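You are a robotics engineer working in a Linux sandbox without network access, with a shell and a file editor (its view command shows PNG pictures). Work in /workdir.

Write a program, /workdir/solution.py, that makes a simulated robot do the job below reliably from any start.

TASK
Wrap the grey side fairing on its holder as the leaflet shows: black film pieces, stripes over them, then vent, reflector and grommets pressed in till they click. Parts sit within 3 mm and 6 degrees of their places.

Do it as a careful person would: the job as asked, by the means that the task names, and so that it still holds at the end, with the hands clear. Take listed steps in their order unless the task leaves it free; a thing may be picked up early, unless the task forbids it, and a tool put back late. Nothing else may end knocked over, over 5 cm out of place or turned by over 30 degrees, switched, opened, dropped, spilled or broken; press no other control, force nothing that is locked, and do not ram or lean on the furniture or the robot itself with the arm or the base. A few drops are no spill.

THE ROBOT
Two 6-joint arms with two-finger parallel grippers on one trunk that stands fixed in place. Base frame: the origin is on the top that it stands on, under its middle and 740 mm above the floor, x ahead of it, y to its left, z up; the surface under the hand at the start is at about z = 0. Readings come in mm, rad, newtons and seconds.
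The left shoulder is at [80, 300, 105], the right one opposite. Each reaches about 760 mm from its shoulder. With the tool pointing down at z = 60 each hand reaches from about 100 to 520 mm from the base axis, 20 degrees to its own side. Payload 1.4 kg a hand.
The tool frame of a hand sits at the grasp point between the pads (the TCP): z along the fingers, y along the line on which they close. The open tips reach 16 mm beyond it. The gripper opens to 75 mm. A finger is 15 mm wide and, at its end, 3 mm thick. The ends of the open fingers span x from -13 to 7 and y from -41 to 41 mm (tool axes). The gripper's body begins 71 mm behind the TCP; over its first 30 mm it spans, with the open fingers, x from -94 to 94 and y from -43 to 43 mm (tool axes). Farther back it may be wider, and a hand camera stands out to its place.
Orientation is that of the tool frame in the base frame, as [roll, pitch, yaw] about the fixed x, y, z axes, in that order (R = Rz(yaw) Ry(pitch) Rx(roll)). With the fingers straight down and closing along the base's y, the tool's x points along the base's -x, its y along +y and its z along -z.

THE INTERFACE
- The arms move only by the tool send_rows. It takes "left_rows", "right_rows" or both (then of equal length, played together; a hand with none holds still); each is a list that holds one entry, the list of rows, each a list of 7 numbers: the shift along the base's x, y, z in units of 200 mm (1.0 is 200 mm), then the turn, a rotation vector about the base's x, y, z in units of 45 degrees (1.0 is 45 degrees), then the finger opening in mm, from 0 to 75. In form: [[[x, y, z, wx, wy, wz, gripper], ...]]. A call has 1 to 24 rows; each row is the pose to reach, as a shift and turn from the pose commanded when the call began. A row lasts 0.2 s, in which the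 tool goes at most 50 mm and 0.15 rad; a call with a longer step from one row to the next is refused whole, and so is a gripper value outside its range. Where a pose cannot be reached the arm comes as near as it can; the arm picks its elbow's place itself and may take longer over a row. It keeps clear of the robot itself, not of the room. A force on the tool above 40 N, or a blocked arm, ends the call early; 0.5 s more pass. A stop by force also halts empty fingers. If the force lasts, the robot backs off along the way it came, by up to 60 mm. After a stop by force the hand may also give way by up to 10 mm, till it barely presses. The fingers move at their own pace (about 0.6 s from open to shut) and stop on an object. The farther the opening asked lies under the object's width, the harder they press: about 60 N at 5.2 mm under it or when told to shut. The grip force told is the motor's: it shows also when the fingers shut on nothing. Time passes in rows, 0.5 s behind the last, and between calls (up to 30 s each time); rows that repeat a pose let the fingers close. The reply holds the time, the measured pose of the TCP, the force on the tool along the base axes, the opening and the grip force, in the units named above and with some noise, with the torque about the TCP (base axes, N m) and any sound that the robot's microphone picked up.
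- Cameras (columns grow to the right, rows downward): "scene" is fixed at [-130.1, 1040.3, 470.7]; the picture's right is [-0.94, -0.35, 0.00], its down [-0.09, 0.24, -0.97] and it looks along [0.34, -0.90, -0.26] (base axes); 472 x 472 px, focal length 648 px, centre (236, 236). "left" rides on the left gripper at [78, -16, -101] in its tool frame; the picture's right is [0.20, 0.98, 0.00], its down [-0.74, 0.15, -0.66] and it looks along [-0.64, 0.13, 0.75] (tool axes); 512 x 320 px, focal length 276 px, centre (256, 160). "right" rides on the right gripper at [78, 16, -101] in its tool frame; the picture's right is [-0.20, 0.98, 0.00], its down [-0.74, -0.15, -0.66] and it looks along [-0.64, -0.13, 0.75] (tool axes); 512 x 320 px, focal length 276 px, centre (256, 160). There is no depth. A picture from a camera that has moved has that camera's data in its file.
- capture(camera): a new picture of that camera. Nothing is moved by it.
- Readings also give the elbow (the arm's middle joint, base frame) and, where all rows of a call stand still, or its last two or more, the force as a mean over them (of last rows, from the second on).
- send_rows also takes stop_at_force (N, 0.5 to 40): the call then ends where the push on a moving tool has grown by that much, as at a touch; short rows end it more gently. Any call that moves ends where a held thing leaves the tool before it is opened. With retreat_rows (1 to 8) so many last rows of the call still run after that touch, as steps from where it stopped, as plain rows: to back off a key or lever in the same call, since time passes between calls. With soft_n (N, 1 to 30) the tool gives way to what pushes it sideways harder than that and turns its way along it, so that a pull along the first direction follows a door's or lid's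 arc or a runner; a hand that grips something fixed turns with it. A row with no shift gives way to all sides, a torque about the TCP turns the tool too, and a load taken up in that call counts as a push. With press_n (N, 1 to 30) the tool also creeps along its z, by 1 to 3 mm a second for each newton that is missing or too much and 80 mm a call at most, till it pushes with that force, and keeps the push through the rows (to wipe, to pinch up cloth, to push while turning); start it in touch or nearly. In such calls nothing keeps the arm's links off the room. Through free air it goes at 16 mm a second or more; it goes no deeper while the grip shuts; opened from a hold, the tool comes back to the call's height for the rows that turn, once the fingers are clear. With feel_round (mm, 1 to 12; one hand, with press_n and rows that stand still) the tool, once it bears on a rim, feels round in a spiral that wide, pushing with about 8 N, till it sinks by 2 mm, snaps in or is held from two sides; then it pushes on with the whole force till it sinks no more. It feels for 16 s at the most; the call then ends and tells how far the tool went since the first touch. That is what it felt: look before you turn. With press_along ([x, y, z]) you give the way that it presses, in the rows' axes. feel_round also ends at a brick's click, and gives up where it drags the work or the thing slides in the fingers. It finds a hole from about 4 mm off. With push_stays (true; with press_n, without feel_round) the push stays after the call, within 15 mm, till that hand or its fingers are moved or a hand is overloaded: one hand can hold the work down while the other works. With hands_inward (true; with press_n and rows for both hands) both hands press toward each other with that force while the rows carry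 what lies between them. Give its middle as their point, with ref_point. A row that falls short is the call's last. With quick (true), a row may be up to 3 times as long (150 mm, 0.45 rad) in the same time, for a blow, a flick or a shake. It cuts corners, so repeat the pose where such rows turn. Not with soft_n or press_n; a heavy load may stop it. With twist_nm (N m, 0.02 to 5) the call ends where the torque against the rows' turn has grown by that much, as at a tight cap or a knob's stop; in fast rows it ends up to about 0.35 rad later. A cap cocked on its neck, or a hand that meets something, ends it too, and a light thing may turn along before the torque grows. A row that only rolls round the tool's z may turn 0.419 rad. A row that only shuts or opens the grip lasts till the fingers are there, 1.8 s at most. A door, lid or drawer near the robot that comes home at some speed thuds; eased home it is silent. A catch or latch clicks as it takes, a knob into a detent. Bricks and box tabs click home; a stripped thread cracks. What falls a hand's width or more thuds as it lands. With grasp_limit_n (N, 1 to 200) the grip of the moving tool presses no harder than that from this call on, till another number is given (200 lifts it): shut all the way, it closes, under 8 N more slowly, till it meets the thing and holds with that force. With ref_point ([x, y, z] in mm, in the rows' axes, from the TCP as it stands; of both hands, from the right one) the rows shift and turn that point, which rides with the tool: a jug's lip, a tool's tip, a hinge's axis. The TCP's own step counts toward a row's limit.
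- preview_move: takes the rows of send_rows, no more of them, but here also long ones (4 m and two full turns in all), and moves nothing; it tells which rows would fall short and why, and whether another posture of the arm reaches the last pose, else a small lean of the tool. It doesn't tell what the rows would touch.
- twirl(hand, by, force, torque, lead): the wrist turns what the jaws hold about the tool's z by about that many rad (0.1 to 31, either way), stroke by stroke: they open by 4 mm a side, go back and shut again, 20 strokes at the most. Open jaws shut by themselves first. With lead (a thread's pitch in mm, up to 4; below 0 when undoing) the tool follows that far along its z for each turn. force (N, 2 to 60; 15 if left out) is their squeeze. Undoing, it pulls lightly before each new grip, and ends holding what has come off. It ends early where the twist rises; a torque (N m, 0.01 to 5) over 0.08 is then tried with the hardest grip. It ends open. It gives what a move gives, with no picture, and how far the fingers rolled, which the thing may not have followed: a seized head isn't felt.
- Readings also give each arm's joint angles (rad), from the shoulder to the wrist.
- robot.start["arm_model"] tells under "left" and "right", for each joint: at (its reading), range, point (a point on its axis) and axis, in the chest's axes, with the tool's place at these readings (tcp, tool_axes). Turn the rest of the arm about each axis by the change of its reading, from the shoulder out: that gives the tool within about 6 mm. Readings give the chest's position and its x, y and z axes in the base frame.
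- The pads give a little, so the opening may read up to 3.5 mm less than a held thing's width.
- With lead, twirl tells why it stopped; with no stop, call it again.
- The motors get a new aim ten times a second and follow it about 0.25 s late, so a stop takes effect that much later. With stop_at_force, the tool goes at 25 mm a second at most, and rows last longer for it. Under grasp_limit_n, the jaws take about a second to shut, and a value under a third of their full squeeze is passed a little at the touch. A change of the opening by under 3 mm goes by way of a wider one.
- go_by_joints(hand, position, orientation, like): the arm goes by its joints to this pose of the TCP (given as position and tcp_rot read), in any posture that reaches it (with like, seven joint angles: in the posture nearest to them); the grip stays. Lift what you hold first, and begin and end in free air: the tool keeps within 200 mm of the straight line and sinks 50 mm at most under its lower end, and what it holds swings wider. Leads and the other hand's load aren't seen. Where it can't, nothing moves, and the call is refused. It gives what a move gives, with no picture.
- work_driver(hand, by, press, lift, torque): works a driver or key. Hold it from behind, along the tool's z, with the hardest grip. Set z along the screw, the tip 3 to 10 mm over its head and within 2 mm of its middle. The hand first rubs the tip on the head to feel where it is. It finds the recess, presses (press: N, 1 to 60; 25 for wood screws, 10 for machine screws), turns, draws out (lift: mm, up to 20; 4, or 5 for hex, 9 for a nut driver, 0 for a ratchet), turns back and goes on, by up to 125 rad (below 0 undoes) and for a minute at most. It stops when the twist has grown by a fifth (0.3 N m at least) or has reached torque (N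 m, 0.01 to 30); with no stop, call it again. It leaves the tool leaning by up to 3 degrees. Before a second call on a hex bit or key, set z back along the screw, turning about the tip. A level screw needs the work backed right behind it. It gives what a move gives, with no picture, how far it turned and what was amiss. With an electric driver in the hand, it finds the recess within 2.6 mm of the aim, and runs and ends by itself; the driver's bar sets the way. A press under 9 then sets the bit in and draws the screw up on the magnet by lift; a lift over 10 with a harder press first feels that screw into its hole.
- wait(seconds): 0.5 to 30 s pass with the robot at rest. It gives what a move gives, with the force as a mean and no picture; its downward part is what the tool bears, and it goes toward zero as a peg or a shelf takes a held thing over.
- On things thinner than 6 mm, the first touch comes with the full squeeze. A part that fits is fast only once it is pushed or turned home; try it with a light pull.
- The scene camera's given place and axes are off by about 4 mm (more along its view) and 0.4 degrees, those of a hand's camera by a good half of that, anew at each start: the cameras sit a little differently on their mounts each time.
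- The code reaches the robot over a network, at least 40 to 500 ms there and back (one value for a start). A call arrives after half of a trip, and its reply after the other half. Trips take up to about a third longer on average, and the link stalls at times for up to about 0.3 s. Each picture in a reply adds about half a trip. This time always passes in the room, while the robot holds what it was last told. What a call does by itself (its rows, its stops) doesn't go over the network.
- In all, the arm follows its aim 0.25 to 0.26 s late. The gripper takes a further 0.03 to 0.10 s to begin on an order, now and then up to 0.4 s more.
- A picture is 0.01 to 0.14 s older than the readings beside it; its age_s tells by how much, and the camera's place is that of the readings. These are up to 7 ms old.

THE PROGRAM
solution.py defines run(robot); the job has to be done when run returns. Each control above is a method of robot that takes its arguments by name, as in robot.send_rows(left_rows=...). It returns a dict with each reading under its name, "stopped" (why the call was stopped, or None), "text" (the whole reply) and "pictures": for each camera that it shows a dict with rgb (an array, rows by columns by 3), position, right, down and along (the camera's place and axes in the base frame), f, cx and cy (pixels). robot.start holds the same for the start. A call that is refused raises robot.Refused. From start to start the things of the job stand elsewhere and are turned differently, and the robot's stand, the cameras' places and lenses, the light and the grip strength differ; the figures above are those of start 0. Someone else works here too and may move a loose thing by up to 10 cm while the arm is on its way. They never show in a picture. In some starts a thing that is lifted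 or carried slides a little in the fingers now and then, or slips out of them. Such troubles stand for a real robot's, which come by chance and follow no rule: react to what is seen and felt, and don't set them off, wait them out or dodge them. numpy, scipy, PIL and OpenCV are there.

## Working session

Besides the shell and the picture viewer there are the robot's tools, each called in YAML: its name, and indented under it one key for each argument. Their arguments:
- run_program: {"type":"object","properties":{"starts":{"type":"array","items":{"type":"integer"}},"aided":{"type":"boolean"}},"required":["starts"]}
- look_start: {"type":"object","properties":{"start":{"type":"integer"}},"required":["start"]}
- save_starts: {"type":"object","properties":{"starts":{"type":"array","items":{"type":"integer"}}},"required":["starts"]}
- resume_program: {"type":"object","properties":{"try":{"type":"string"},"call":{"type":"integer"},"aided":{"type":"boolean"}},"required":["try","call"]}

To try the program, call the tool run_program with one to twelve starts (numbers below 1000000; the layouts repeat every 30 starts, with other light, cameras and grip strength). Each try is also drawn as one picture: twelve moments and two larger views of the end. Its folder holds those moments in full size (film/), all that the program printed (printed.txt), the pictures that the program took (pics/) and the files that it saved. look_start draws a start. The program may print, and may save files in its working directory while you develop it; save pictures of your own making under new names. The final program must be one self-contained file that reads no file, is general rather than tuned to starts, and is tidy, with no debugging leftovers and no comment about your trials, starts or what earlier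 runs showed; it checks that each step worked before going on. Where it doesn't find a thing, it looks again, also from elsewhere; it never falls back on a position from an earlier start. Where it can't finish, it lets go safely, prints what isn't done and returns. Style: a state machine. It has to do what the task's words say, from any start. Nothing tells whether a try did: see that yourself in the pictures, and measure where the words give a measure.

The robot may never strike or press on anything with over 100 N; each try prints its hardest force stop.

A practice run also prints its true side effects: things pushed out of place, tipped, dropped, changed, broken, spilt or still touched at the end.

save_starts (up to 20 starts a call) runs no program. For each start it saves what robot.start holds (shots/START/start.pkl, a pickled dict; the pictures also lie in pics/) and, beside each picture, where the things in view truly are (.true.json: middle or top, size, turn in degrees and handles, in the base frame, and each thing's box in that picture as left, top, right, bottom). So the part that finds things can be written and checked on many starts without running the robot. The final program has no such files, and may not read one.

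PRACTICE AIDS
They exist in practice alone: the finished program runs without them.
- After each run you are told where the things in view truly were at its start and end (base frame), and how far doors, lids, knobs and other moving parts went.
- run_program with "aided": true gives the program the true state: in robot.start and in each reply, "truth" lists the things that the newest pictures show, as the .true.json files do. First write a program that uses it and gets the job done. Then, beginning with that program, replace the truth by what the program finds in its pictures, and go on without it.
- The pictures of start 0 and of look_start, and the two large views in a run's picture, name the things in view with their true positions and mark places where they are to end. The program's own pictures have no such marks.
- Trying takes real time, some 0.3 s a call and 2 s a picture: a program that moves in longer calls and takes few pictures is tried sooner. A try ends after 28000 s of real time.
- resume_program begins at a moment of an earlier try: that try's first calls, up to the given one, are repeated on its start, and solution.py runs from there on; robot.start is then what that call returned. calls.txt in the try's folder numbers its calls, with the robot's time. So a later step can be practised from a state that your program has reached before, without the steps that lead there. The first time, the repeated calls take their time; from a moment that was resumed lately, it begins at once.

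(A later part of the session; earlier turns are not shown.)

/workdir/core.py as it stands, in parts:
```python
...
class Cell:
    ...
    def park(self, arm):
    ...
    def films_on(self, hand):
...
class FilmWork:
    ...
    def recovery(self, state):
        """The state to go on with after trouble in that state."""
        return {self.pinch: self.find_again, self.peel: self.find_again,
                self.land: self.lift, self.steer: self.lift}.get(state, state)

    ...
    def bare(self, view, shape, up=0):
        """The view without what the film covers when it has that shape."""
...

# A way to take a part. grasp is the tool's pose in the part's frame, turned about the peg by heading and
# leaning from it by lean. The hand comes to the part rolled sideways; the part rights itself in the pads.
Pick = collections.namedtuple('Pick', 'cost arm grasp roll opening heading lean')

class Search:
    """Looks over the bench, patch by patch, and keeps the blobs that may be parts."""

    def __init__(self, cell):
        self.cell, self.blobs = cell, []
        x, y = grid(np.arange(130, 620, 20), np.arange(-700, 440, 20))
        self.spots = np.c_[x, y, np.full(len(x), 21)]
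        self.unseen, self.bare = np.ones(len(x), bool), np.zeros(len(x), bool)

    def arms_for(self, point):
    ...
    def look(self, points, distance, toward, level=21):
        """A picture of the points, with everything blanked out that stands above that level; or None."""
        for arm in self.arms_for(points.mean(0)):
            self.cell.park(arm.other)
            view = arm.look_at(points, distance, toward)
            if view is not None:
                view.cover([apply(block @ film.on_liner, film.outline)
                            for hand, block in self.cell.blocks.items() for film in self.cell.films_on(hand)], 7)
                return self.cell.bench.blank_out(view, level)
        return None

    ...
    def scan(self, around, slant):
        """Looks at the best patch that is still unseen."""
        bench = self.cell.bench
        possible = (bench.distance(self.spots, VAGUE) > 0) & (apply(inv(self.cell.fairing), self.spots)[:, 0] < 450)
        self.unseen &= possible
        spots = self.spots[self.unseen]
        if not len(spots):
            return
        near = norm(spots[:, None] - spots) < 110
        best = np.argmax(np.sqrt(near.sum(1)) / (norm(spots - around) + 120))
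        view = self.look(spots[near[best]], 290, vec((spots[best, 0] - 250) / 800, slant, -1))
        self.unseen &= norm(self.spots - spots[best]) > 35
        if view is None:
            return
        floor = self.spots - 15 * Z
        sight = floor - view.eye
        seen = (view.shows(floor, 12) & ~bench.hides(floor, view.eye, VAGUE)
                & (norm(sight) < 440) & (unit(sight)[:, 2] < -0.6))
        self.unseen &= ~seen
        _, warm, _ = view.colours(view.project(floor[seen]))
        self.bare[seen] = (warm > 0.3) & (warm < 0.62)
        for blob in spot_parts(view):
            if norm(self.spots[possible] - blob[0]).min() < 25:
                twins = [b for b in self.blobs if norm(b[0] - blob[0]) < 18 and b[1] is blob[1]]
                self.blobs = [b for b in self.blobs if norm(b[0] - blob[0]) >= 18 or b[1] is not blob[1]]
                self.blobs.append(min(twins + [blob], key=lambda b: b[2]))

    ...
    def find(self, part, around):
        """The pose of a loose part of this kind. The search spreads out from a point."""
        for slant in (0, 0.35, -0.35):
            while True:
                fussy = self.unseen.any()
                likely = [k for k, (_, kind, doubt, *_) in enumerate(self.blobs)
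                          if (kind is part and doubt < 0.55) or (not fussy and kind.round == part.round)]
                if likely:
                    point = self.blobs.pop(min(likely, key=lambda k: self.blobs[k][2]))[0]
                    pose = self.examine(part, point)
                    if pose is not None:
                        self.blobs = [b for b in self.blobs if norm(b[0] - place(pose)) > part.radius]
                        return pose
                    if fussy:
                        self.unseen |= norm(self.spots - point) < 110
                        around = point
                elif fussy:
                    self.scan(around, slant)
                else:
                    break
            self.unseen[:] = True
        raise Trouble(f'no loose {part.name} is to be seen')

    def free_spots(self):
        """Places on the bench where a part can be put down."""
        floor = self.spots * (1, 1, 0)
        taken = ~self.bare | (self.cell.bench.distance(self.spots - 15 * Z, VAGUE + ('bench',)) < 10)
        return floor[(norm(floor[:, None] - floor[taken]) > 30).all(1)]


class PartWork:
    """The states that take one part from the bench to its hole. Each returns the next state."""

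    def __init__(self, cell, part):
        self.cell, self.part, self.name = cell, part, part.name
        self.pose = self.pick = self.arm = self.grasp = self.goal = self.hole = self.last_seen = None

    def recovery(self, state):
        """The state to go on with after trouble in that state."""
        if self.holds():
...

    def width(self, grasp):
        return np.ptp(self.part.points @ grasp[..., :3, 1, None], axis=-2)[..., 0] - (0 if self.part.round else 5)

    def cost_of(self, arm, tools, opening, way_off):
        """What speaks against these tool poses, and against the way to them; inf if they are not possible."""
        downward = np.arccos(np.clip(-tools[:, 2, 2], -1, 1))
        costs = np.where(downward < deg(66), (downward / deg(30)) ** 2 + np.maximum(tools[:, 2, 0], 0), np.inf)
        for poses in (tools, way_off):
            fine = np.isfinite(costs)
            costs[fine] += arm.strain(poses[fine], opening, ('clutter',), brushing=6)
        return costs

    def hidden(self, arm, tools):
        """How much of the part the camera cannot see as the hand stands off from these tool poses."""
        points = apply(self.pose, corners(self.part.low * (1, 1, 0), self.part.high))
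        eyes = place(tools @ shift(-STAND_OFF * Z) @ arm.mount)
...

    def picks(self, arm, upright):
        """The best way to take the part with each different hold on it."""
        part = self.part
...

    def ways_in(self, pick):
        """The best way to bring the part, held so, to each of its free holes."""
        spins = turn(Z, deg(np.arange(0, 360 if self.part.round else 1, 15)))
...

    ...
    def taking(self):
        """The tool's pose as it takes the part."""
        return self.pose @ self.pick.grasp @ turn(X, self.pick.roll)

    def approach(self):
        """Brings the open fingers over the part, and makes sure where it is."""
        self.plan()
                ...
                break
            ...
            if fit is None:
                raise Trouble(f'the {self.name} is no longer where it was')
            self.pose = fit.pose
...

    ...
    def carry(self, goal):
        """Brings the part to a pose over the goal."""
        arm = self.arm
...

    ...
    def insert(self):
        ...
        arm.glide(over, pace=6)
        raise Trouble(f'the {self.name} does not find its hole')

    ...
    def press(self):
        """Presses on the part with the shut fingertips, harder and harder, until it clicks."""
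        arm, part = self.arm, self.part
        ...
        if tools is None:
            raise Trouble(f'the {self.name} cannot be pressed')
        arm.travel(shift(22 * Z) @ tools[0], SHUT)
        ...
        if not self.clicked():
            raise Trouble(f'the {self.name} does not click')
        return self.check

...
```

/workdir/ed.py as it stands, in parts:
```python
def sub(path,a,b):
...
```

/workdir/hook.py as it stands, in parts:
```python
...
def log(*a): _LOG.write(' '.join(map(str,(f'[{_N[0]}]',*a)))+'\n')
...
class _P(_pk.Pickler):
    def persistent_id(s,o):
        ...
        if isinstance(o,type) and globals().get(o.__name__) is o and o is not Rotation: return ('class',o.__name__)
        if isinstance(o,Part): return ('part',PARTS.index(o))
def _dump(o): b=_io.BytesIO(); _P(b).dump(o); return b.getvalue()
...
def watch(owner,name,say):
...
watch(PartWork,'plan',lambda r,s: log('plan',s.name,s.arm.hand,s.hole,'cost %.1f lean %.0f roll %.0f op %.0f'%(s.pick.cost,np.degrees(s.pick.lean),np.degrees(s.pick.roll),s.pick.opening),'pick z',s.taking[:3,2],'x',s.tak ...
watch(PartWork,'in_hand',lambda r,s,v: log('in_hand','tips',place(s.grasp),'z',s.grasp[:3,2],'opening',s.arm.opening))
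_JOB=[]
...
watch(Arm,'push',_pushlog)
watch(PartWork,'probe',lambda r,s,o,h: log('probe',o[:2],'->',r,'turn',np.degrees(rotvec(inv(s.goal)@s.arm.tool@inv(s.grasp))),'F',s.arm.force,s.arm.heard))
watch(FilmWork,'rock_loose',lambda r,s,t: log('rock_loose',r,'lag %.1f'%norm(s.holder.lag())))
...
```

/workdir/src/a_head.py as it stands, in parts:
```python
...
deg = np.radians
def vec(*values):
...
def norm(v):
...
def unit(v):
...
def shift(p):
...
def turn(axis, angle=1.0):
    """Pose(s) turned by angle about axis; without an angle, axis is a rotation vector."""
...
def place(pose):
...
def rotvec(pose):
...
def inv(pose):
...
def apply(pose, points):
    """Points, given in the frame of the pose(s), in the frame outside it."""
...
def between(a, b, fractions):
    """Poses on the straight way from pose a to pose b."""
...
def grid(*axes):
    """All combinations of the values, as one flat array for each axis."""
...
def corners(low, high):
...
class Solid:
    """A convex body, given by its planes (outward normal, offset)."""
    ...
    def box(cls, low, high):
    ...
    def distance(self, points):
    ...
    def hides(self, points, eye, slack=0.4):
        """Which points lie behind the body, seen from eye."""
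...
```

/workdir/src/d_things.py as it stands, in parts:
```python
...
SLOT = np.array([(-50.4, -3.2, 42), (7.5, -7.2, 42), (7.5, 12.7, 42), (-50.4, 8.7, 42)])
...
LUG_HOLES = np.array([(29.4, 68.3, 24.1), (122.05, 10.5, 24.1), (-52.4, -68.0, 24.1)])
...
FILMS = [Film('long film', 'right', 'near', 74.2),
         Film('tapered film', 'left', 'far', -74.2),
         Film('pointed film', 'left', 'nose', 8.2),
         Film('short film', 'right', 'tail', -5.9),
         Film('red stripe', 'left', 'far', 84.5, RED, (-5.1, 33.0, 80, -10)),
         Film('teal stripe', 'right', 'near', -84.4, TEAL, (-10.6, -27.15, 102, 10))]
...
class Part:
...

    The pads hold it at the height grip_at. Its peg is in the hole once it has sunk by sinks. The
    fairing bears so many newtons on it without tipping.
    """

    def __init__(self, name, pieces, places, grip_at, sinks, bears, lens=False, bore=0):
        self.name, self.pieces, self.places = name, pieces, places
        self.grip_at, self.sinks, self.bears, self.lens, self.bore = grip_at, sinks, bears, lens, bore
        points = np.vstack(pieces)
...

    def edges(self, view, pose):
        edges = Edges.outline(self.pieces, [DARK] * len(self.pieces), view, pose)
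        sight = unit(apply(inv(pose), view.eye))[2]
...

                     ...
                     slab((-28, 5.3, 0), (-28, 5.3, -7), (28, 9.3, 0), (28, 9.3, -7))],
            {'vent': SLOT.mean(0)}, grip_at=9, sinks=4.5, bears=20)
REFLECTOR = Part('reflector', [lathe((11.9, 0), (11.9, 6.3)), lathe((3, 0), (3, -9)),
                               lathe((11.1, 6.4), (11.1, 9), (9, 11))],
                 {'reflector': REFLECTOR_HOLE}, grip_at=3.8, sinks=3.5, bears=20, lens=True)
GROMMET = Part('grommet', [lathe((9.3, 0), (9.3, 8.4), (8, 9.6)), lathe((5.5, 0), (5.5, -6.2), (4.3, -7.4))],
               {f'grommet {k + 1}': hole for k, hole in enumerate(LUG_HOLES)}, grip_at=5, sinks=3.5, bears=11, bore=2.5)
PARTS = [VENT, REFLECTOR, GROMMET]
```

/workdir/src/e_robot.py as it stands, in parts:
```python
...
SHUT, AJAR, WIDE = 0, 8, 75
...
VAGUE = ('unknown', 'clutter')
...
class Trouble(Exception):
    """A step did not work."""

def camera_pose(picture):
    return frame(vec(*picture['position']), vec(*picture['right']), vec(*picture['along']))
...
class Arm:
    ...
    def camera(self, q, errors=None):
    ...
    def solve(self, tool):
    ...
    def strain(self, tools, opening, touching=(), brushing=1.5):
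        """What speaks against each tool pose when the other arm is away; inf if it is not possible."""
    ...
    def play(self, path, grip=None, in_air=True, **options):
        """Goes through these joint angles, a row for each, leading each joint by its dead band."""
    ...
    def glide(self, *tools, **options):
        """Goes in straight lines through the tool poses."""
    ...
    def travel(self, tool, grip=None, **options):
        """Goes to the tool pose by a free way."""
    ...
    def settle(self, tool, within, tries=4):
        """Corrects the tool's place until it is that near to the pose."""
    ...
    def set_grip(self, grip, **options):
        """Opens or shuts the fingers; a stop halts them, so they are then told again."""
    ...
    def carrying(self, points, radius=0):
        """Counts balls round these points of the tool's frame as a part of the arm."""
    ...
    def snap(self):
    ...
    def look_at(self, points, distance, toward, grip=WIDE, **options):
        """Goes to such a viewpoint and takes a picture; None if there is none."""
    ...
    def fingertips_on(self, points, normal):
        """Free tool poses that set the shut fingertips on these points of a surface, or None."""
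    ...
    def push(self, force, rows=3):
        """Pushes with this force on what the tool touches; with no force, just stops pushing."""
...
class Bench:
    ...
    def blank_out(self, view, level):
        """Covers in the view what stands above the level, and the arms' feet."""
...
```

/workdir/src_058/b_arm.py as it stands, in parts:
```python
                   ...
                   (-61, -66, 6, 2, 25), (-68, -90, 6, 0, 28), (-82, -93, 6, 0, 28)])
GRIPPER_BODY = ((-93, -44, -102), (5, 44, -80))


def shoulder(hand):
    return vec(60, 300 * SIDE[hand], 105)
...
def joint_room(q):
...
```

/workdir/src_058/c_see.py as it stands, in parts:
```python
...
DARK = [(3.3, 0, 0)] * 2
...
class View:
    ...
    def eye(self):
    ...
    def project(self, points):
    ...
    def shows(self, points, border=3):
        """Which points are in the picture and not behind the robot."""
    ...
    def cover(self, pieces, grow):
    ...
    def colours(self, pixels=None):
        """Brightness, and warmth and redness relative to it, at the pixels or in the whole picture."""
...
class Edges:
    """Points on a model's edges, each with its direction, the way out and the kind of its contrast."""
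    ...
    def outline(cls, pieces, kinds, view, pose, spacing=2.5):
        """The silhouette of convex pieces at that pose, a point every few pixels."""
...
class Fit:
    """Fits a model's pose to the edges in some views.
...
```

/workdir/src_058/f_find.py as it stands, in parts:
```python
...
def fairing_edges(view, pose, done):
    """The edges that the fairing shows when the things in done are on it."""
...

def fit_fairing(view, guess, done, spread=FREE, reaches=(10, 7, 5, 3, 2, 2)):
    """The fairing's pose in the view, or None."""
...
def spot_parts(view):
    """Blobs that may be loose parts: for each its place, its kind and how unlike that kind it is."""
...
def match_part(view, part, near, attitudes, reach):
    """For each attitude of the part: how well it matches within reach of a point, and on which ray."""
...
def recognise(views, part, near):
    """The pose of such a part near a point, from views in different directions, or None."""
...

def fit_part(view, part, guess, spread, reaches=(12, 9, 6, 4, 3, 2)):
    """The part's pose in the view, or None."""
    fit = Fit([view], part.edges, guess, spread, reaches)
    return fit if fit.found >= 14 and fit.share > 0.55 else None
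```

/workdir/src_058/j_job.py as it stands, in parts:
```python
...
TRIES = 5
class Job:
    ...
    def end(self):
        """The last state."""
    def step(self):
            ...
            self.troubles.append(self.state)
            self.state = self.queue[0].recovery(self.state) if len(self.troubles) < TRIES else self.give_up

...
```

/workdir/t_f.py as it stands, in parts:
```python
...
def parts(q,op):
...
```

View /workdir/v/m.png

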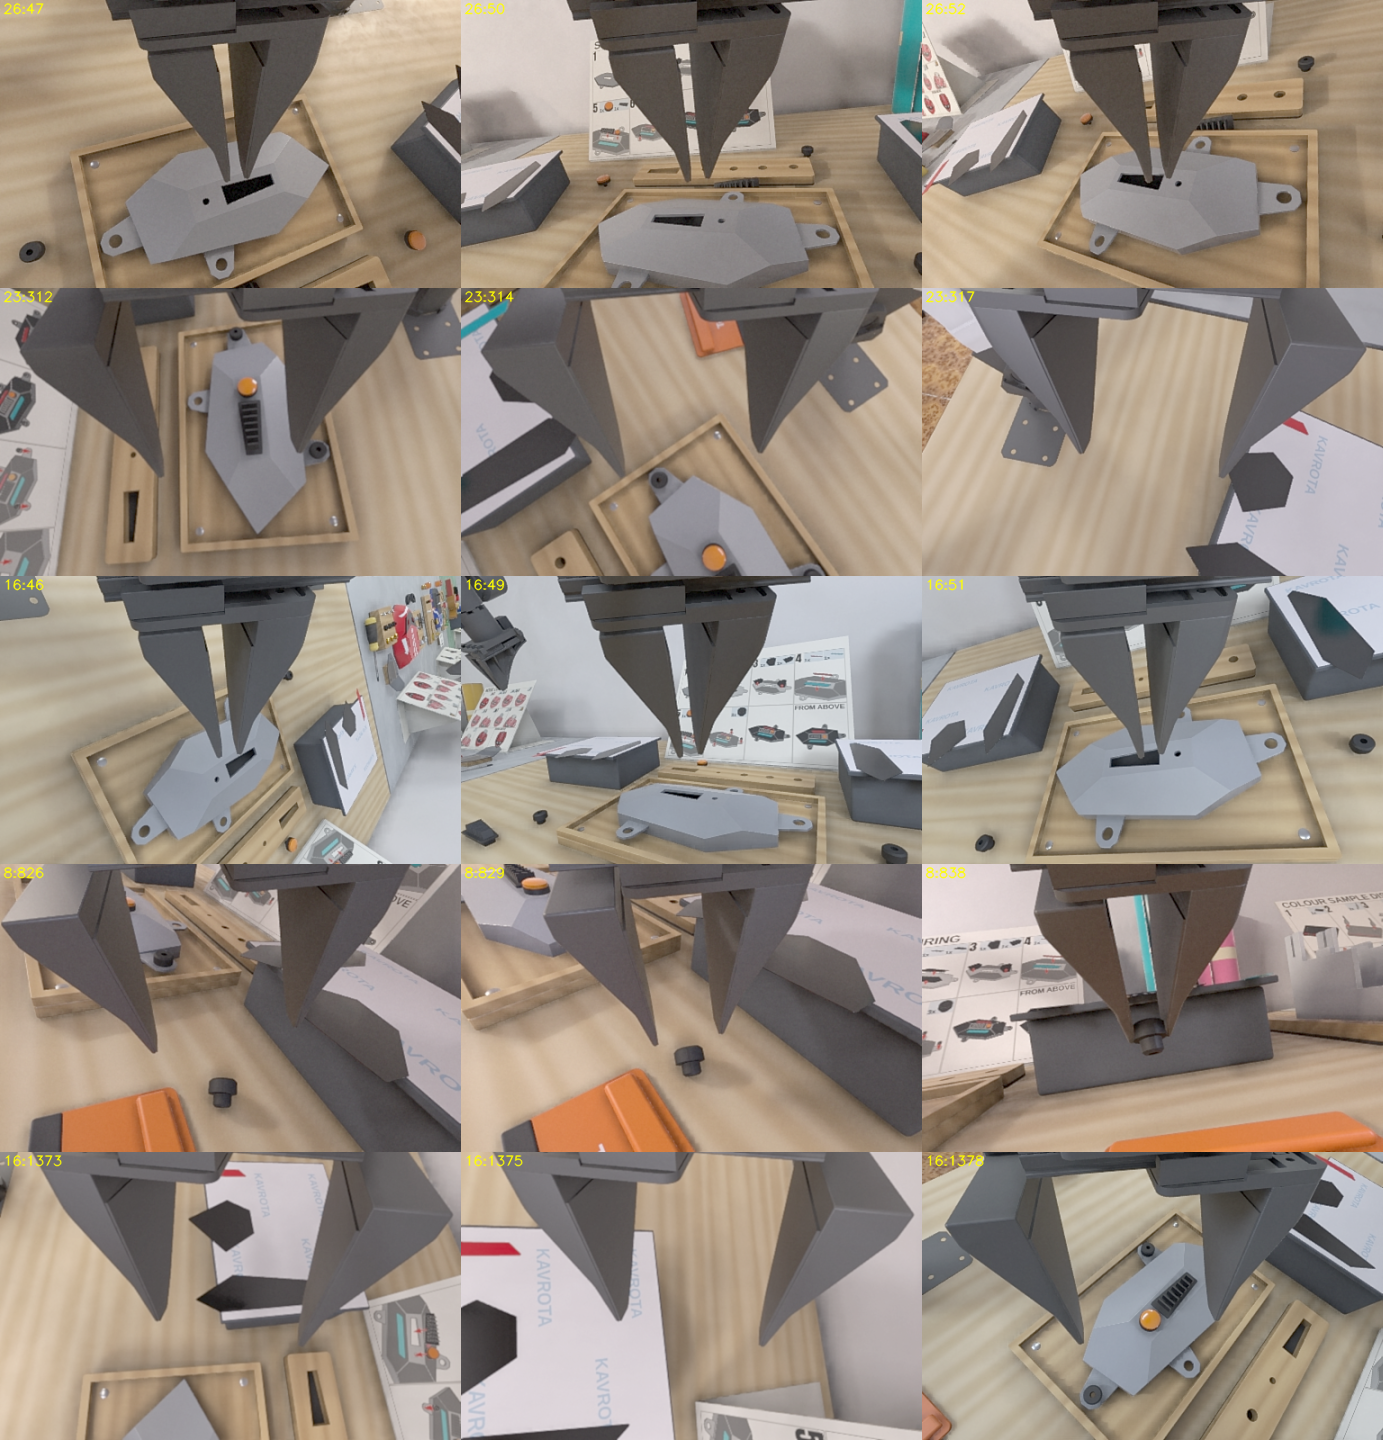

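```bash
cd /workdir && cp -r src src_061 && cat > src/i_part.py <<'E'
# ---------------------------------------------------------------------------- pressing parts in

# At the pick and at the hole, the hand first stops this far off and takes a picture.
STAND_OFF = 28
# A round peg feels for its hole so many times, at these places round where it was seen.
PROBES = 12
OFFSETS = np.c_[(*grid(*[np.arange(-5, 5.1, 0.5)] * 2), np.zeros(441))]
# How far the hand can lean over the bench, towards its camera and away from it.
LEANS = deg([-47, 35])
# How often a part may be put down and taken again.
RELAYS = 6

# A way to take a part. grasp is the tool's pose in the part's frame, turned about the peg by heading and
# leaning from it by lean. The hand comes to the part rolled sideways; the part rights itself in the pads.
Pick = collections.namedtuple('Pick', 'cost arm grasp roll opening heading lean')
# Where to bring a part that is held so: to the pose goal, which is a seat if the hole is named.
Way = collections.namedtuple('Way', 'cost pick goal hole')


def nose_down(along, height, pitch=deg(11)):
    """The vent's pose, from its seat, with the narrow end dipped into the slot."""
    nose = -28 * X
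    return shift(nose + vec(along, 0, height)) @ turn(Y, -pitch) @ shift(-nose)


class Search:
    """Looks over the bench, patch by patch, and keeps the blobs that may be parts."""

    def __init__(self, cell):
        self.cell, self.blobs = cell, []
        x, y = grid(np.arange(130, 620, 20), np.arange(-700, 440, 20))
        self.spots = np.c_[x, y, np.full(len(x), 21)]
        self.unseen, self.bare = np.ones(len(x), bool), np.zeros(len(x), bool)

    def arms_for(self, point):
        return sorted(self.cell.arms.values(), key=lambda arm: norm(shoulder(arm.hand) - point))

    def look(self, points, distance, toward, level=21):
        """A picture of the points, with everything blanked out that stands above that level; or None."""
        for arm in self.arms_for(points.mean(0)):
            self.cell.park(arm.other)
            view = arm.look_at(points, distance, toward)
            if view is not None:
                view.cover([apply(block @ film.on_liner, film.outline)
                            for hand, block in self.cell.blocks.items() for film in self.cell.films_on(hand)], 7)
                return self.cell.bench.blank_out(view, level)
        return None

    def expect(self, part, point):
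        """Takes the part to be at the point, and the bench round it as not seen."""
        self.unseen |= norm(self.spots - point) < 130
        self.blobs = [blob for blob in self.blobs if norm(blob[0] - point) > 25] + [(point, part, -1)]

    def scan(self, around, slant):
        """Looks at the best patch that is still unseen."""
        bench = self.cell.bench
        possible = (bench.distance(self.spots, VAGUE) > 0) & (apply(inv(self.cell.fairing), self.spots)[:, 0] < 450)
        self.unseen &= possible
        spots = self.spots[self.unseen]
        if not len(spots):
            return
        near = norm(spots[:, None] - spots) < 110
        best = np.argmax(np.sqrt(near.sum(1)) / (norm(spots - around) + 120))
        view = self.look(spots[near[best]], 290, vec((spots[best, 0] - 250) / 800, slant, -1))
        self.unseen &= norm(self.spots - spots[best]) > 35
        if view is None:
            return
        floor = self.spots - 15 * Z
        sight = floor - view.eye
        seen = (view.shows(floor, 12) & ~bench.hides(floor, view.eye, VAGUE)
                & (norm(sight) < 440) & (unit(sight)[:, 2] < -0.6))
        self.unseen &= ~seen
        _, warm, _ = view.colours(view.project(floor[seen]))
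        self.bare[seen] = (warm > 0.3) & (warm < 0.62)
        for blob in spot_parts(view):
            if norm(self.spots[possible] - blob[0]).min() < 25:
                twins = [b for b in self.blobs if norm(b[0] - blob[0]) < 18 and b[1] is blob[1]]
                self.blobs = [b for b in self.blobs if norm(b[0] - blob[0]) >= 18 or b[1] is not blob[1]]
                self.blobs.append(min(twins + [blob], key=lambda b: b[2]))

    def examine(self, part, point):
        """The pose of such a part near the point, from close-ups in three directions; or None."""
        level = max(point[2] + 3, 21)
        rim = corners((-1, -1, 0), (1, 1, 0))[::2] * 0.8 * part.radius + (*point[:2], level + 1)
        points = np.vstack([rim, point, point])
        outward = unit((point - shoulder(self.arms_for(point)[0].hand)) * (1, 1, 0))
        views = []
        for slant, aside in ((0.75, -50), (0.1, 0), (0.75, 50)):
            toward = slant * apply(turn(Z, deg(aside)), outward) - Z
            views.append(self.look(points, 160, toward, level) or self.look(points, 250, toward, level))
        views = [view for view in views if view is not None]
        return recognise(views, part, point) if views else None

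    def find(self, part, around):
        """The pose of a loose part of this kind. The search spreads out from a point."""
        for slant in (0, 0.35, -0.35):
            examined = []
            while True:
                fussy = self.unseen.any()
                likely = [k for k, (point, kind, doubt) in enumerate(self.blobs)
                          if ((kind is part and doubt < 0.55) or (not fussy and kind.round == part.round))
                          and all(norm(point - other) > 15 for other in examined)]
                if likely:
                    point = self.blobs.pop(min(likely, key=lambda k: self.blobs[k][2]))[0]
                    examined.append(point)
                    pose = self.examine(part, point)
                    if pose is not None:
                        self.blobs = [b for b in self.blobs if norm(b[0] - place(pose)) > part.radius]
                        return pose
                    if fussy and len(examined) < 3:
                        self.unseen |= norm(self.spots - point) < 110
                        around = point
                elif fussy:
                    self.scan(around, slant)
                else:
                    break
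            self.unseen[:] = True
        raise Hopeless(f'no loose {part.name} is to be seen')

    def free_spots(self):
        """Places on the bench where a part can be put down."""
        floor = self.spots * (1, 1, 0)
        taken = ~self.bare | (self.cell.bench.distance(self.spots - 15 * Z, VAGUE + ('bench',)) < 10)
        return floor[(norm(floor[:, None] - floor[taken]) > 30).all(1)]

    def crowded(self, points):
        """Which of the points are low over a patch of the bench that is not known to be bare."""
        low = points[..., 2] < 48
        low[low] = norm((points[low][:, None] - self.spots[~self.bare])[..., :2]).min(1, initial=99) < 35
        return low


class Planner:
    """Chooses arm, grasp and goal for a part that lies in some pose."""

    def __init__(self, cell, part, pose):
        self.cell, self.part, self.pose = cell, part, pose
        self.upright = pose[2, 2] > np.cos(deg(14))

    def grasps(self, heading, lean, along=0):
        height = np.where(self.part.round | (abs(np.sin(heading)) < 0.5), self.part.grip_at, 1)
        middle = np.multiply.outer(along, X) + np.multiply.outer(height, Z)
        return shift(middle) @ turn(Z, heading) @ turn(Y, lean + np.pi) @ shift(2.8 * Z)

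    def cost_of(self, arm, tools, opening, way_off):
        """What speaks against these tool poses, and against the way to them; inf if they are not possible."""
        downward = np.arccos(np.clip(-tools[:, 2, 2], -1, 1))
        costs = np.where(downward < deg(60), (downward / deg(30)) ** 2 + np.maximum(tools[:, 2, 0], 0), np.inf)
        for poses in (tools, way_off):
            fine = np.isfinite(costs)
            costs[fine] += arm.strain(poses[fine], opening, ('clutter',), brushing=6)
        fine = np.isfinite(costs)
        costs[fine] += 3 * self.cell.search.crowded(apply(tools[fine], HAND_ENDS)).any(-1)
        return costs

    def hidden(self, arm, tools):
        """How much of the part the camera cannot see as the hand stands off from these tool poses."""
        points = apply(self.pose, corners(self.part.low * (1, 1, 0), self.part.high))
        eyes = place(tools @ shift(-STAND_OFF * Z) @ arm.mount)
        return self.cell.bench.hides(points, eyes[..., None, :], VAGUE + ('bench', 'board', 'holder')).mean(-1)

    def picks(self, arm):
        """The best way to take the part with each different hold on it."""
        part, upright = self.part, self.upright
        heading, lean, along, roll, slack = grid(
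            deg(range(0, 360, 10 if part.round else 180 if upright else 90)),
            deg(range(-40, 41, 10) if upright else range(-130, 131, 5)),
            [0, -16, 16] if upright and not part.round else [0], deg([0, -12, 12] if upright else [0]), (15, 8))
        grasps = self.grasps(heading, lean, along)
        tools = self.pose @ grasps @ turn(X, roll)
        openings = np.minimum(part.width(grasps) + slack, WIDE).round()
        costs = (12 * (self.pose @ grasps)[:, 2, 1] ** 2 + abs(along) / 5 + 4 * (roll != 0) + 2 * (slack < 15)
                 + 5 * self.hidden(arm, tools))
        for opening in np.unique(openings):
            same = openings == opening
            costs[same] += self.cost_of(arm, tools[same], opening, tools[same] @ shift(-STAND_OFF * Z))
        order = np.argsort(costs)
        best = order[np.unique(np.c_[lean, along, heading * (not part.round)][order], axis=0, return_index=True)[1]]
        return [Pick(costs[k], arm, grasps[k], roll[k], openings[k], heading[k], lean[k])
                for k in best if np.isfinite(costs[k])]

    def ways_in(self, pick):
        """The best way to bring the part, held so, to each of its free holes."""
        part, fairing = self.part, self.cell.fairing
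        if abs(pick.lean) > deg(41) or not (part.round or abs(np.sin(pick.heading)) < 0.5):
            return
        spins = turn(Z, deg(np.arange(0, 360 if part.round else 1, 15)))
        for hole, at in part.places.items():
            if hole not in self.cell.done:
                goals = fairing @ shift(at) @ spins
                tools = goals @ shift(2 * Z) @ pick.grasp
                entries = tools if part.round else goals @ nose_down(25, 0) @ pick.grasp
                inward = unit((place(fairing) - place(tools)) * (1, 1, 0))
                costs = (self.cost_of(pick.arm, tools, part.width(pick.grasp) + 8, shift((STAND_OFF + 5) * Z) @ tools)
                         + pick.arm.strain(entries, part.width(pick.grasp), ('clutter',), brushing=6)
                         + 0.4 * (tools[:, :3, 0] * inward).sum(1))
                yield Way(pick.cost + costs.min(), pick, goals[costs.argmin()], hole)

    def onward(self, poses, heading, lean):
        """What speaks against taking the part anew from each of these poses, with this lean."""
        costs = []
        for arm, flip in itertools.product(self.cell.arms.values(), (0, np.pi)):
            grasp = self.grasps(heading + flip, lean)
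            ways = self.ways_in(Pick(0, arm, grasp, 0, 0, heading, lean))
            opening = min(self.part.width(grasp) + 15, WIDE)
            costs.append(min((way.cost for way in ways), default=12)
                         + self.cost_of(arm, poses @ grasp, opening, poses @ grasp @ shift(-STAND_OFF * Z)))
        return np.min(costs, 0)

    def ways_down(self, picks):
        """The best way to put the part down from each hold: upright if that can be, else better turned."""
        part, spots = self.part, self.cell.search.free_spots()
        if not len(spots) or not picks:
            return
        chosen = [np.argsort(norm(spots - wanted))[:40:5] for wanted in (place(self.pose), vec(220, 0, 0))]
        places = (shift(spots[np.unique(chosen)])[:, None] @ turn(Z, deg(np.arange(0, 360, 30)))).reshape(-1, 4, 4)

        def resting(attitude):
            return places @ shift(-apply(attitude, part.points)[:, 2].min() * Z) @ attitude

        lying = resting(shift(-place(self.pose)) @ self.pose)
        from_lying = self.onward(lying, min(picks, key=lambda pick: pick.cost).heading, LEANS[0] - deg(8))
        from_standing = np.min([self.onward(resting(np.eye(4)), 0, lean) for lean in deg([0, -20])], 0)
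        for pick in picks:
            tilt = pick.lean - np.clip(pick.lean, *LEANS)
            goals, further = lying, from_lying
            if abs(tilt) < part.rights:
                goals = resting(turn(Z, pick.heading) @ turn(Y, -tilt) @ turn(Z, -pick.heading))
                further = from_standing + 15 * abs(tilt)
            tools = goals @ pick.grasp
            costs = (self.cost_of(pick.arm, tools, pick.opening, shift(STAND_OFF * Z) @ tools) + further
                     + norm(place(goals) - place(self.pose)) / 300)
            yield Way(pick.cost + costs.min(), pick, goals[costs.argmin()], None)

    def best(self):
        """The best way. A part that lies on its side, or that must change hands, is put down first."""
        picks = [pick for arm in self.cell.arms.values() for pick in self.picks(arm)]
        ways = [way for pick in picks for way in self.ways_in(pick)]
        if min((way.cost for way in ways), default=np.inf) > min((pick.cost for pick in picks), default=0) + 14:
            ways += [way._replace(cost=way.cost + 14) for way in self.ways_down(picks)]
        ways = [way for way in ways if np.isfinite(way.cost)]
        if not ways:
            raise Trouble(f'neither arm can take the {self.part.name} where it lies')
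        return min(ways, key=lambda way: way.cost)


class PartWork:
    """The states that take one part from the bench to its hole. Each returns the next state."""

    def __init__(self, cell, part):
        self.cell, self.part, self.name = cell, part, part.name
        self.pose = self.pick = self.arm = self.grasp = self.goal = self.hole = self.seat = self.last_seen = None
        self.relays, self.touches, self.made_out = 0, 0, False

    def recovery(self, state):
        """The state to go on with after trouble in that state."""
        return self.put_back if self.holds() else self.look_again

    def give_up(self, state):
        if self.holds():
            self.put_back()
            self.set_down()

    def begin(self):
        if self.relays > RELAYS:
            raise Hopeless(f'the {self.name} cannot be brought to its hole')
        self.pose = self.cell.search.find(self.part, place(self.cell.fairing) if self.last_seen is None else self.last_seen)
        self.pose[2, 3] -= min(apply(self.pose, self.part.points)[:, 2].min() + 2, 0)
        self.last_seen = apply(self.pose, self.part.middle)
        return self.approach

    def look_again(self):
        if self.last_seen is not None:
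            self.cell.search.expect(self.part, self.last_seen)
        return self.begin

    def plan(self):
        _, self.pick, self.goal, self.hole = Planner(self.cell, self.part, self.pose).best()
        self.arm, self.grasp, self.seat = self.pick.arm, self.pick.grasp, inv(self.cell.fairing) @ self.goal

    # Taking the part.

    @property
    def taking(self):
        """The tool's pose as it takes the part."""
        return self.pose @ self.pick.grasp @ turn(X, self.pick.roll)

    def close_in(self, distance, within, pace):
        """Goes to that distance from the part, and corrects by what the camera shows from there."""
        arm, off = self.arm, shift(-distance * Z)
        for _ in range(3):
            arm.glide(self.taking @ off, pace=pace, rest=3)
            view = self.cell.bench.blank_out(arm.snap(), apply(self.pose, self.part.middle)[2] + 3)
            pose = locate_part(view, self.part, self.pose, 5 + distance / 4)
            if pose is None:
                raise Trouble(f'the {self.name} is no longer where it was')
            self.pose = pose
            if (abs(place(inv(self.taking @ off) @ arm.tool)) < within).all():
                break

    def approach(self):
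        """Brings the open fingers over the part, and makes sure where it is."""
        self.plan()
        arm = self.arm
        self.cell.park(arm.other)
        above = shift(np.outer((18, 9, 0), Z)) @ self.taking @ shift(-STAND_OFF * Z)
        arm.travel(above[np.argmax(joint_room(arm.solve(above)) > 0.015)], self.pick.opening)
        self.close_in(STAND_OFF, (5, 4, 6), 12)
        return self.take

    def in_hand(self, view):
        """Sees how the part sits in the fingers; tells whether it was made out."""
        part = self.part
        pitch, along = grid(deg([0] if part.round else [0, -12, 12, -24, 24]), [0] if part.round else [0, -7, 7])
        spread = (2, 2, 2, 0.04, 0.04 if part.round else 0.07, 0.01 if part.round else 0.05)
        fits = [Fit([view], part.edges, guess, spread, (7, 5, 3, 2))
                for guess in view.tool @ turn(Y, pitch) @ inv(self.grasp) @ shift(np.outer(along, X))]
        fit = fits[np.argmax([2 * fit.found - fit.seen for fit in fits] - 14 * abs(pitch) - abs(along) / 3)]
        if fit.found < 14 or fit.share < 0.6:
            return False
        self.grasp = inv(fit.pose) @ view.tool
        return True

    def holds(self):
        return self.arm is not None and self.arm.grip == SHUT and self.arm.opening > 8

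    def insist_on_hold(self):
        if not self.holds():
            raise Trouble(f'the {self.name} is not in the fingers')

    def take(self):
        arm = self.arm
        arm.glide(self.taking @ shift(-16 * Z), pace=6)
        self.close_in(0, (2, 1.2, 1.6), 5)
        self.grasp = self.pick.grasp @ shift(place(inv(self.taking) @ arm.tool) * (1, 0, 1))
        arm.set_grip(SHUT, grasp_limit_n=30)
        ups = shift(np.outer((10, 5, 0), Z)) @ self.taking @ shift(-np.outer((0, STAND_OFF, STAND_OFF), Z))
        arm.glide(*ups[joint_room(arm.solve(ups)) > 0][:2], pace=8, rest=3)
        self.insist_on_hold()
        self.made_out, self.touches = self.in_hand(arm.snap()), 0
        return self.set_down if self.hole is None else self.bring

    def carry(self):
        """Brings the part to a pose over the goal."""
        arm = self.arm
        overs = shift(np.outer((STAND_OFF + 5, 24, 16), Z)) @ self.goal @ self.grasp
        with arm.carrying(apply(inv(self.grasp), corners(self.part.low, self.part.high))):
            arm.travel(overs[np.argmax(joint_room(arm.solve(overs)) > 0.015)], pace=25, rest=3)
        self.insist_on_hold()

    def let_go(self, opening):
        arm = self.arm
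        arm.push(0 * Z)
        arm.set_grip(opening, grasp_limit_n=200)
        arm.glide(arm.tool @ shift(-14 * Z), shift(14 * Z) @ arm.tool @ shift(-14 * Z), pace=8)

    def put_back(self):
        """Chooses where to put down a part that does not go in, so as to take it afresh."""
        ways = Planner(self.cell, self.part, self.pose).ways_down([self.pick._replace(grasp=self.grasp)])
        self.goal, self.hole = next((way.goal for way in ways if np.isfinite(way.cost)), self.pose), None
        return self.set_down

    def set_down(self):
        self.carry()
        self.last_seen, self.relays = apply(self.goal, self.part.middle), self.relays + 1
        self.arm.glide(shift(-4 * Z) @ self.goal @ self.grasp, pace=4, rest=2, in_air=False)
        self.let_go(self.pick.opening)
        return self.look_again

    # Putting it in.

    def sight(self):
        """Sees where the seat is and how the part sits in the fingers; tells whether the part was made out."""
        cell, view = self.cell, self.arm.snap()
        fairing, covered = self.goal @ inv(self.seat), view.covered.copy()
        view.cover([apply(view.tool @ inv(self.grasp), self.part.points)], 5)
        fit = Fit([view], lambda v, pose: fairing_edges(v, pose, cell.done), fairing,
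                  (2, 2, 1.2, 0.003, 0.003, 0.006), (7, 5, 3, 2))
        if fit.found >= 20 and fit.share > 0.5:
            fairing = fit.pose
        self.goal, view.covered = fairing @ self.seat, covered
        view.cover([apply(fairing, points) for points in dark_things(cell.done)], 2)
        return self.in_hand(view)

    def bring(self):
        """Brings the part over its hole."""
        self.carry()
        self.last_seen = apply(self.goal, self.part.middle)
        if not self.sight() and not self.made_out and self.relays < 2:
            raise Trouble(f'the {self.name} sits askew in the fingers')
        return self.touch

    def held_pose(self):
        """Where the part is, from its seat."""
        return inv(self.goal) @ self.arm.tool @ inv(self.grasp)

    def move_part(self, poses):
        """Lifts the part clear and moves it through these poses, counted from its seat, a row for each."""
        rising = shift(max(self.part.depth + 3 - place(self.held_pose())[2], 0) * Z) @ self.arm.tool
        self.arm.play(self.arm.solve(np.array([rising, rising, *(self.goal @ poses @ self.grasp)])), in_air=False)
        self.insist_on_hold()
        return place(self.held_pose())

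    def touch(self):
        """Sets the peg down beside its hole. That tells how far from the camera the part is."""
        arm, part = self.arm, self.part
        if self.touches == 2:
            raise Trouble(f'the {self.name} does not find its hole')
        beside = (-1) ** self.touches * 5.5 * self.grasp[:3, 1] * (1, 1, 0)
        self.touches, arm.heard = self.touches + 1, ''
        over = self.goal @ shift(beside + (part.depth + 6) * Z) @ self.grasp
        arm.glide(shift(max(place(over)[2] - place(arm.tool)[2], 0) * Z) @ arm.tool, over, pace=6, rest=2)
        arm.glide(shift(-13 * Z) @ over, pace=3, rest=2, in_air=False)
        self.insist_on_hold()
        self.sight()
        pose = self.held_pose()
        ray = unit(place(pose) - apply(inv(self.goal), place(arm.camera(arm.q))))
        doubt = 9 * ray * ray[2] + 0.7 * Z
        height = np.clip(apply(pose, part.points)[:, 2].min(), -7, 7)
        self.grasp = inv(self.goal @ shift(-height * doubt / doubt[2]) @ pose) @ arm.tool
        return self.probe if part.round else self.slide

    def probe(self):
        """Feels for the hole with a round peg, each time where it is now most likely to be."""
        part = self.part
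        heights = np.r_[part.depth + 3, part.depth + 3, np.arange(part.depth + 3, -1, -3), -1, -1]
        stops, wanted, drift = place(self.held_pose())[None], np.zeros(3), np.zeros(3)
        for _ in range(PROBES):
            stop = self.move_part(shift(wanted - drift + np.outer(heights, Z)))
            if stop[2] < part.depth - part.sinks or self.clicked():
                return self.push_home
            stops, drift = np.vstack([stops, stop]), drift + 0.4 * (stop - wanted) * (1, 1, 0)
            near = np.exp(-0.5 * norm(OFFSETS[:, None] - stops * (1, 1, 0)) ** 2)
            wanted = OFFSETS[np.argmax((1 - 0.85 * near).prod(1) / (1 + (norm(OFFSETS) / 3.5) ** 2) ** 4)]
        return self.touch

    def slide(self):
        """Dips the vent's narrow end in where the slot is wide, slides it along, and lowers the other end."""
        way = [nose_down(0, 12, 0), nose_down(25, 12), nose_down(25, 12), nose_down(25, -2), nose_down(25, -2),
               nose_down(-9, -2), nose_down(-9, -2), nose_down(-8, -4, 0), nose_down(0, -4, 0), nose_down(0, -4, 0)]
        poses = np.concatenate([between(a, b, np.arange(1, rows + 1) / rows)
                                for a, b, rows in zip(way, way[1:], (4, 2, 4, 1, 8, 1, 5, 2, 2))])
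        for aside in (0, 2, -2):
            if self.move_part(shift(aside * Y) @ poses)[2] < self.part.depth - self.part.sinks or self.clicked():
                return self.push_home
        return self.touch

    def clicked(self):
        return self.arm.heard.rfind('snap') > self.arm.heard.rfind('pop')

    def push_home(self):
        """Pushes the part in as far as the fingers let it, and lets go."""
        if not self.clicked():
            self.arm.push(-0.5 * self.part.bears * Z)
        self.let_go(self.part.width(self.grasp) + 8)
        return self.check if self.clicked() else self.press

    def press(self):
        """Presses on the part with the shut fingertips, harder and harder, until it clicks."""
        arm, part = self.arm, self.part
        spots = part.high * Z + np.outer([0] if part.round else [0, -16, 16], X)
        tools = arm.fingertips_on(apply(self.goal, spots), Z)
        if tools is None:
            raise Trouble(f'the {self.name} cannot be pressed')
        arm.travel(shift(22 * Z) @ tools[0], SHUT)
        for most, tool in itertools.product((0.6, 1), tools):
            arm.glide(shift(7 * Z) @ tool, pace=6, rest=2)
            arm.settle(shift(7 * Z) @ tool, 1, 2)
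            arm.glide(shift(-2 * Z) @ tool, pace=3, rest=1, in_air=False)
            for force in np.linspace(0.4, 1, 3) * most * part.bears:
                if not self.clicked():
                    arm.push(-force * Z)
            arm.push(0 * Z)
            arm.glide(shift(9 * Z) @ tool, pace=6)
            if self.clicked():
                break
        arm.glide(shift(16 * Z) @ arm.tool, pace=10)
        return self.check

    def check(self):
        """With the hand clear of it, the part has to have clicked in and not come out again."""
        if not self.clicked():
            raise Trouble(f'the {self.name} does not click')
        cell, part = self.cell, self.part
        cell.bench.solids[self.hole] = Solid.box(part.low, part.high).at(cell.fairing @ self.seat)
        cell.done[self.hole] = self.seat


E
python3 - <<'E'
from ed import sub
sub('src/e_robot.py','''def camera_pose(picture):''','''class Hopeless(Trouble):
    """A step did not work, and trying it again is of no use."""


def camera_pose(picture):''')
sub('src/j_job.py',"self.state = self.queue[0].recovery(self.state) if len(self.troubles) < TRIES else self.give_up",
"""hopeless = isinstance(trouble, Hopeless) or len(self.troubles) >= TRIES
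            self.state = self.give_up if hopeless else self.queue[0].recovery(self.state)""")
sub('src/d_things.py',"""    The pads hold it at the height grip_at. Its peg is in the hole once it has sunk by sinks. The
    fairing bears so many newtons on it without tipping.
""","""    The pads hold it at the height grip_at. Put down, it rights itself from a tilt of rights. Its peg is
    in the hole once it has sunk by sinks. The fairing bears so many newtons on it without tipping.
""")
sub('src/d_things.py',"grip_at, sinks, bears, lens=False, bore=0):\n        self.name, self.pieces, self.places = name, pieces, places\n        self.grip_at, self.sinks, self.bears, self.lens, self.bore = grip_at, sinks, bears, lens, bore",
"grip_at, rights, sinks, bears, lens=False, bore=0):\n        self.name, self.pieces, self.places, self.lens, self.bore = name, pieces, places, lens, bore\n        self.grip_at, self.rights, self.sinks, self.bears = grip_at, rights, sinks, bears")
sub('src/d_things.py',"    def edges(self, view, pose):\n        edges = Edges.outline(self.pieces, [DARK]",'''    def width(self, grasp):
        """How wide the part is between fingers that hold it so."""
        return np.ptp(self.points @ grasp[..., :3, 1, None], axis=-2)[..., 0] - (0 if self.round else 5)

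    def edges(self, view, pose):
        edges = Edges.outline(self.pieces, [DARK]''')
sub('src/d_things.py',"grip_at=9, sinks=4.5","grip_at=9.5, rights=deg(30), sinks=4.5")
sub('src/d_things.py',"grip_at=3.8, sinks=3.5","grip_at=3.8, rights=deg(5), sinks=3.5")
sub('src/d_things.py',"enumerate(LUG_HOLES)}, grip_at=5, sinks=3.5, bears=11, bore=2.5)","enumerate(LUG_HOLES)},\n               grip_at=5, rights=deg(14), sinks=3.5, bears=11, bore=2.5)")
sub('src/b_arm.py',"GRIPPER_BODY = ((-93, -44, -102), (5, 44, -80))\n","GRIPPER_BODY = ((-93, -44, -102), (5, 44, -80))\n# What comes lowest when the hand leans: its camera, or the back of its body.\nHAND_ENDS = np.array([(81, 0, -122), (-86, -30, -88), (-86, 30, -88)])\n")
sub('src/f_find.py','''def fit_part(view, part, guess, spread, reaches=(12, 9, 6, 4, 3, 2)):
    """The part's pose in the view, or None."""
    fit = Fit([view], part.edges, guess, spread, reaches)
    return fit if fit.found >= 14 and fit.share > 0.55 else None
''','''def locate_part(view, part, guess, reach):
    """The pose of a part that lies within reach of the guess, or None; the guess if too little of it shows."""
    shown, middle = view.shows(apply(guess, part.points)).mean(), apply(guess, part.middle)
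    if shown < 0.4:
        return guess
    (score,), (ray,) = match_part(view, part, middle, [shift(-place(guess)) @ guess], reach)
    if score < 0.35 * shown:
        return None
    guess = shift(view.eye + ray * norm(middle - view.eye) - middle) @ guess
    fit = Fit([view], part.edges, guess, (2, 2, 2, 0.02, 0.02, 0.01 if part.round else 0.06), (6, 4, 3, 2))
    return fit.pose if fit.found >= 14 and fit.share > 0.55 else guess
''')
sub('src/f_find.py','''def fit_fairing(view,''','''def dark_things(done):
    """The outlines of what is dark on the fairing when the things in done are on it."""
    return ([SLOT] + [apply(done[film.name], film.outline) for film in FILMS if film.name in done]
            + [apply(done[hole], part.points) for part in PARTS for hole in part.places if hole in done])


def fit_fairing(view,''')
sub('hook.py',"""watch(PartWork,'in_hand',lambda r,s,v: log('in_hand','tips',place(s.grasp),'z',s.grasp[:3,2],'opening',s.arm.opening))""",
"""watch(PartWork,'in_hand',lambda r,s,v: log('in_hand',r,'tips',place(s.grasp).round(1),'turn',np.degrees(rotvec(s.grasp@inv(s.pick.grasp))).round(),'opening',s.arm.opening))
watch(PartWork,'touch',lambda r,s: log('touch tips',place(s.grasp).round(1),'at',place(s.held_pose()).round(1),'goal',place(inv(s.seat)@inv(s.cell.fairing)@s.goal).round(1)))
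watch(globals(),'locate_part',lambda r,v,p,g,reach: log('locate',None if r is None else ((place(r)-place(g))@v.tool[:3,:3]).round(1),'BLIND' if r is g else ''))""")
sub('hook.py',"""watch(PartWork,'probe',lambda r,s,o,h: log('probe',o[:2],'->',r,'turn',np.degrees(rotvec(inv(s.goal)@s.arm.tool@inv(s.grasp))),'F',s.arm.force,s.arm.heard))""",
"""watch(PartWork,'move_part',lambda r,s,p: log('probe',place(p[-1])[:2],'->',r,'turn',np.degrees(rotvec(s.held_pose())),'F',s.arm.force,s.arm.heard))""")
sub('hook.py',"        if isinstance(o,Part): return","        if isinstance(o,tuple) and type(o).__name__=='Pick': return ('pick',tuple(o))\n        if isinstance(o,Part): return") if False else None
E
python3 build.py; cat t_pplan.py t_fakepart.py smoke.py; grep -n "def cover" -A12 src/c_see.py; grep -n "def between" -A10 src/a_head.py;  grep -n "def apply" -A8 src/a_head.py
```

```text
"""plans for all parts at their true places (upright assumed unless noted)"""
from scene import *
import sys
for i in map(int,sys.argv[1:] or range(30)):
    c=cell(i); out=[]; c.search.bare[:]=True
    for part in PARTS:
        ts=[t for t in c.things if part.name in t['name']]
        for t in ts:
            w=PartWork(c,part); w.pose=shift(t['centre'])@turn(Z,deg(t['yaw']))@shift(-part.middle)
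            try: w.plan()
            except Trouble: out.append(f"{part.name[0]}FAIL{vec(*t['centre']).round()}"); continue
            out.append(part.name[0]+w.arm.hand[0]+('-RELAY' if w.hole is None else w.hole[-1])+' c%.0f l%.0f'%(w.pick.cost,np.degrees(w.pick.lean))+('r' if w.pick.roll else '')+('n' if w.pick.opening<w.width(w.grasp)+12 else '')+('h' if w.hidden(w.arm,w.taking)>.3 else ''))
            a=w.arm; a.q=a.solve(frame(vec(330,380*SIDE[a.hand],210),-X,vec(.55,.15*SIDE[a.hand],-.82))); o=a.other; o.q=o.solve(frame(vec(330,380*SIDE[o.hand],210),-X,vec(.55,.15*SIDE[o.hand],-.82)))
            try:
                a.q=a.route(a.solve(w.taking@shift(-28*Z)),w.pick.opening)[-1]; a.route(a.solve(shift(33*Z)@w.goal@w.grasp),20)
            except Trouble: out[-1]+=' NOWAY'
            if w.hole: c.done[w.hole]=0
    print(i,len(out),'|'.join(out),flush=True)
from scene import *
import core
class Fake:
    class Refused(Exception): pass
    def __init__(s,i):
        s.start=pickle.load(open(f'/workdir/shots/{i}/start.pkl','rb')); s.r=dict(s.start); s.n=0; s.floor=None
    def send_rows(s,**k):
        h='left' if 'left_rows' in k else 'right'; row=np.array(k[h+'_rows'][0][-1]); a=s.cell.arms[h]; s.n+=1
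        T=a.aim.copy(); T[:3,3]+=row[:3]*200; T[:3,:3]=Rotation.from_rotvec(row[3:6]*deg(45)).as_matrix()@T[:3,:3]
        r=dict(s.r); r[h+'_position']=T[:3,3]; r[h+'_tcp_rot']=Rotation.from_matrix(T[:3,:3]).as_euler('xyz'); r[h+'_opening']=max(row[6],17); r['stopped']=None; r['text']=''; s.r=r
        if s.floor: r[h+'_position'][2]=max(T[2,3],s.floor); r['heard']='snap' if s.n%50==0 else ''
        return r
    def capture(s,camera): return s.start
for i,k in ((13,0),(8,2)):
    r=Fake(i); c=cell(i); r.cell=c; c.search.bare[:]=True
    for a in c.arms.values(): a.robot=r; a.snap=lambda a=a:(lambda v:(setattr(v,'tool',a.tool),v)[1])(a.view_of(r.start['pictures'][a.hand]))
    part=PARTS[k]; t=[t for t in c.things if part.name in t['name']][-1]; w=PartWork(c,part); w.pose=shift(t['centre'])@turn(Z,deg(t['yaw']))@shift(-part.middle); w.last_seen=place(w.pose)
    w.hidden=lambda arm,tools,f=w.hidden: f(arm,tools) if tools.ndim>2 else 1
    st=w.approach
    while st and st!=w.begin:
        print(st.__name__,r.n); r.floor=place(w.goal@shift(7*Z)@w.grasp@TIP_TO_TCP)[2] if st==w.insert else 1 if st==w.press else None
        try: st=st()
        except Trouble as e: print(e); st=w.press if st==w.insert else None
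    if st is None: w.check(); print(w.recovery(w.press))
"""plays a recorded run's replies to solution.py (open loop) to catch plain errors"""
import os,sys,runpy,pickle,tempfile
R=pickle.load(open('/workdir/runs/%s/rec.pkl'%(sys.argv[1] if len(sys.argv)>1 else '055_start30'),'rb')); N=int(sys.argv[2]) if len(sys.argv)>2 else 12
class Stop(BaseException): pass
class Robot:
    class Refused(Exception): pass
    start=R[0][2]; k=0
    def __getattr__(s,name):
        def call(**kw):
            s.k+=1
            if s.k>N or R[s.k][0]!=name: raise Stop
            return R[s.k][2]
        return call
d=tempfile.mkdtemp(suffix='_start0'); os.chdir(d); r=Robot()
try: runpy.run_path('/workdir/solution.py')['run'](r)
except Stop: print('smoke ok after',r.k,'calls')
73:    def cover(self, pieces, grow):
74-        mask = np.zeros_like(self.covered)
75-        for piece in pieces:
76-            if self.depth(piece).max() > 10:
77-                fill(mask, self.project(piece))
78-        self.covered |= cv2.dilate(mask, np.ones((2 * grow + 1,) * 2, np.uint8))
79-
80-    def without(self, pieces, grow):
81-        """A copy of the view with these pieces covered."""
82-        view = copy.copy(self)
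83-        view.covered = self.covered.copy()
84-        view.cover(pieces, grow)
85-        return view
96:def between(a, b, fractions):
97-    """Poses on the straight way from pose a to pose b."""
98-    poses = turn(rotvec(b @ inv(a)), fractions) @ a
99-    poses[..., :3, 3] = place(a) + np.asarray(fractions)[..., None] * (place(b) - place(a))
100-    return poses
101-
102-
103-def line_through(poses):
104-    """Poses close together on the straight lines from the first pose through the others."""
105-    return np.concatenate([between(a, b, spaced(place(a), place(b), 6, 3)) for a, b in zip(poses, poses[1:])])
106-
75:def apply(pose, points):
76-    """Points, given in the frame of the pose(s), in the frame outside it."""
77-    moved = points @ np.swapaxes(pose[..., :3, :3], -1, -2)
78-    return moved + (place(pose) if np.ndim(points) == 1 else place(pose)[..., None, :])
79-
80-
81-def nudge(step):
82-    """The small pose with this shift and rotation vector."""
83-    return shift(step[..., :3]) @ turn(step[..., 3:])
```

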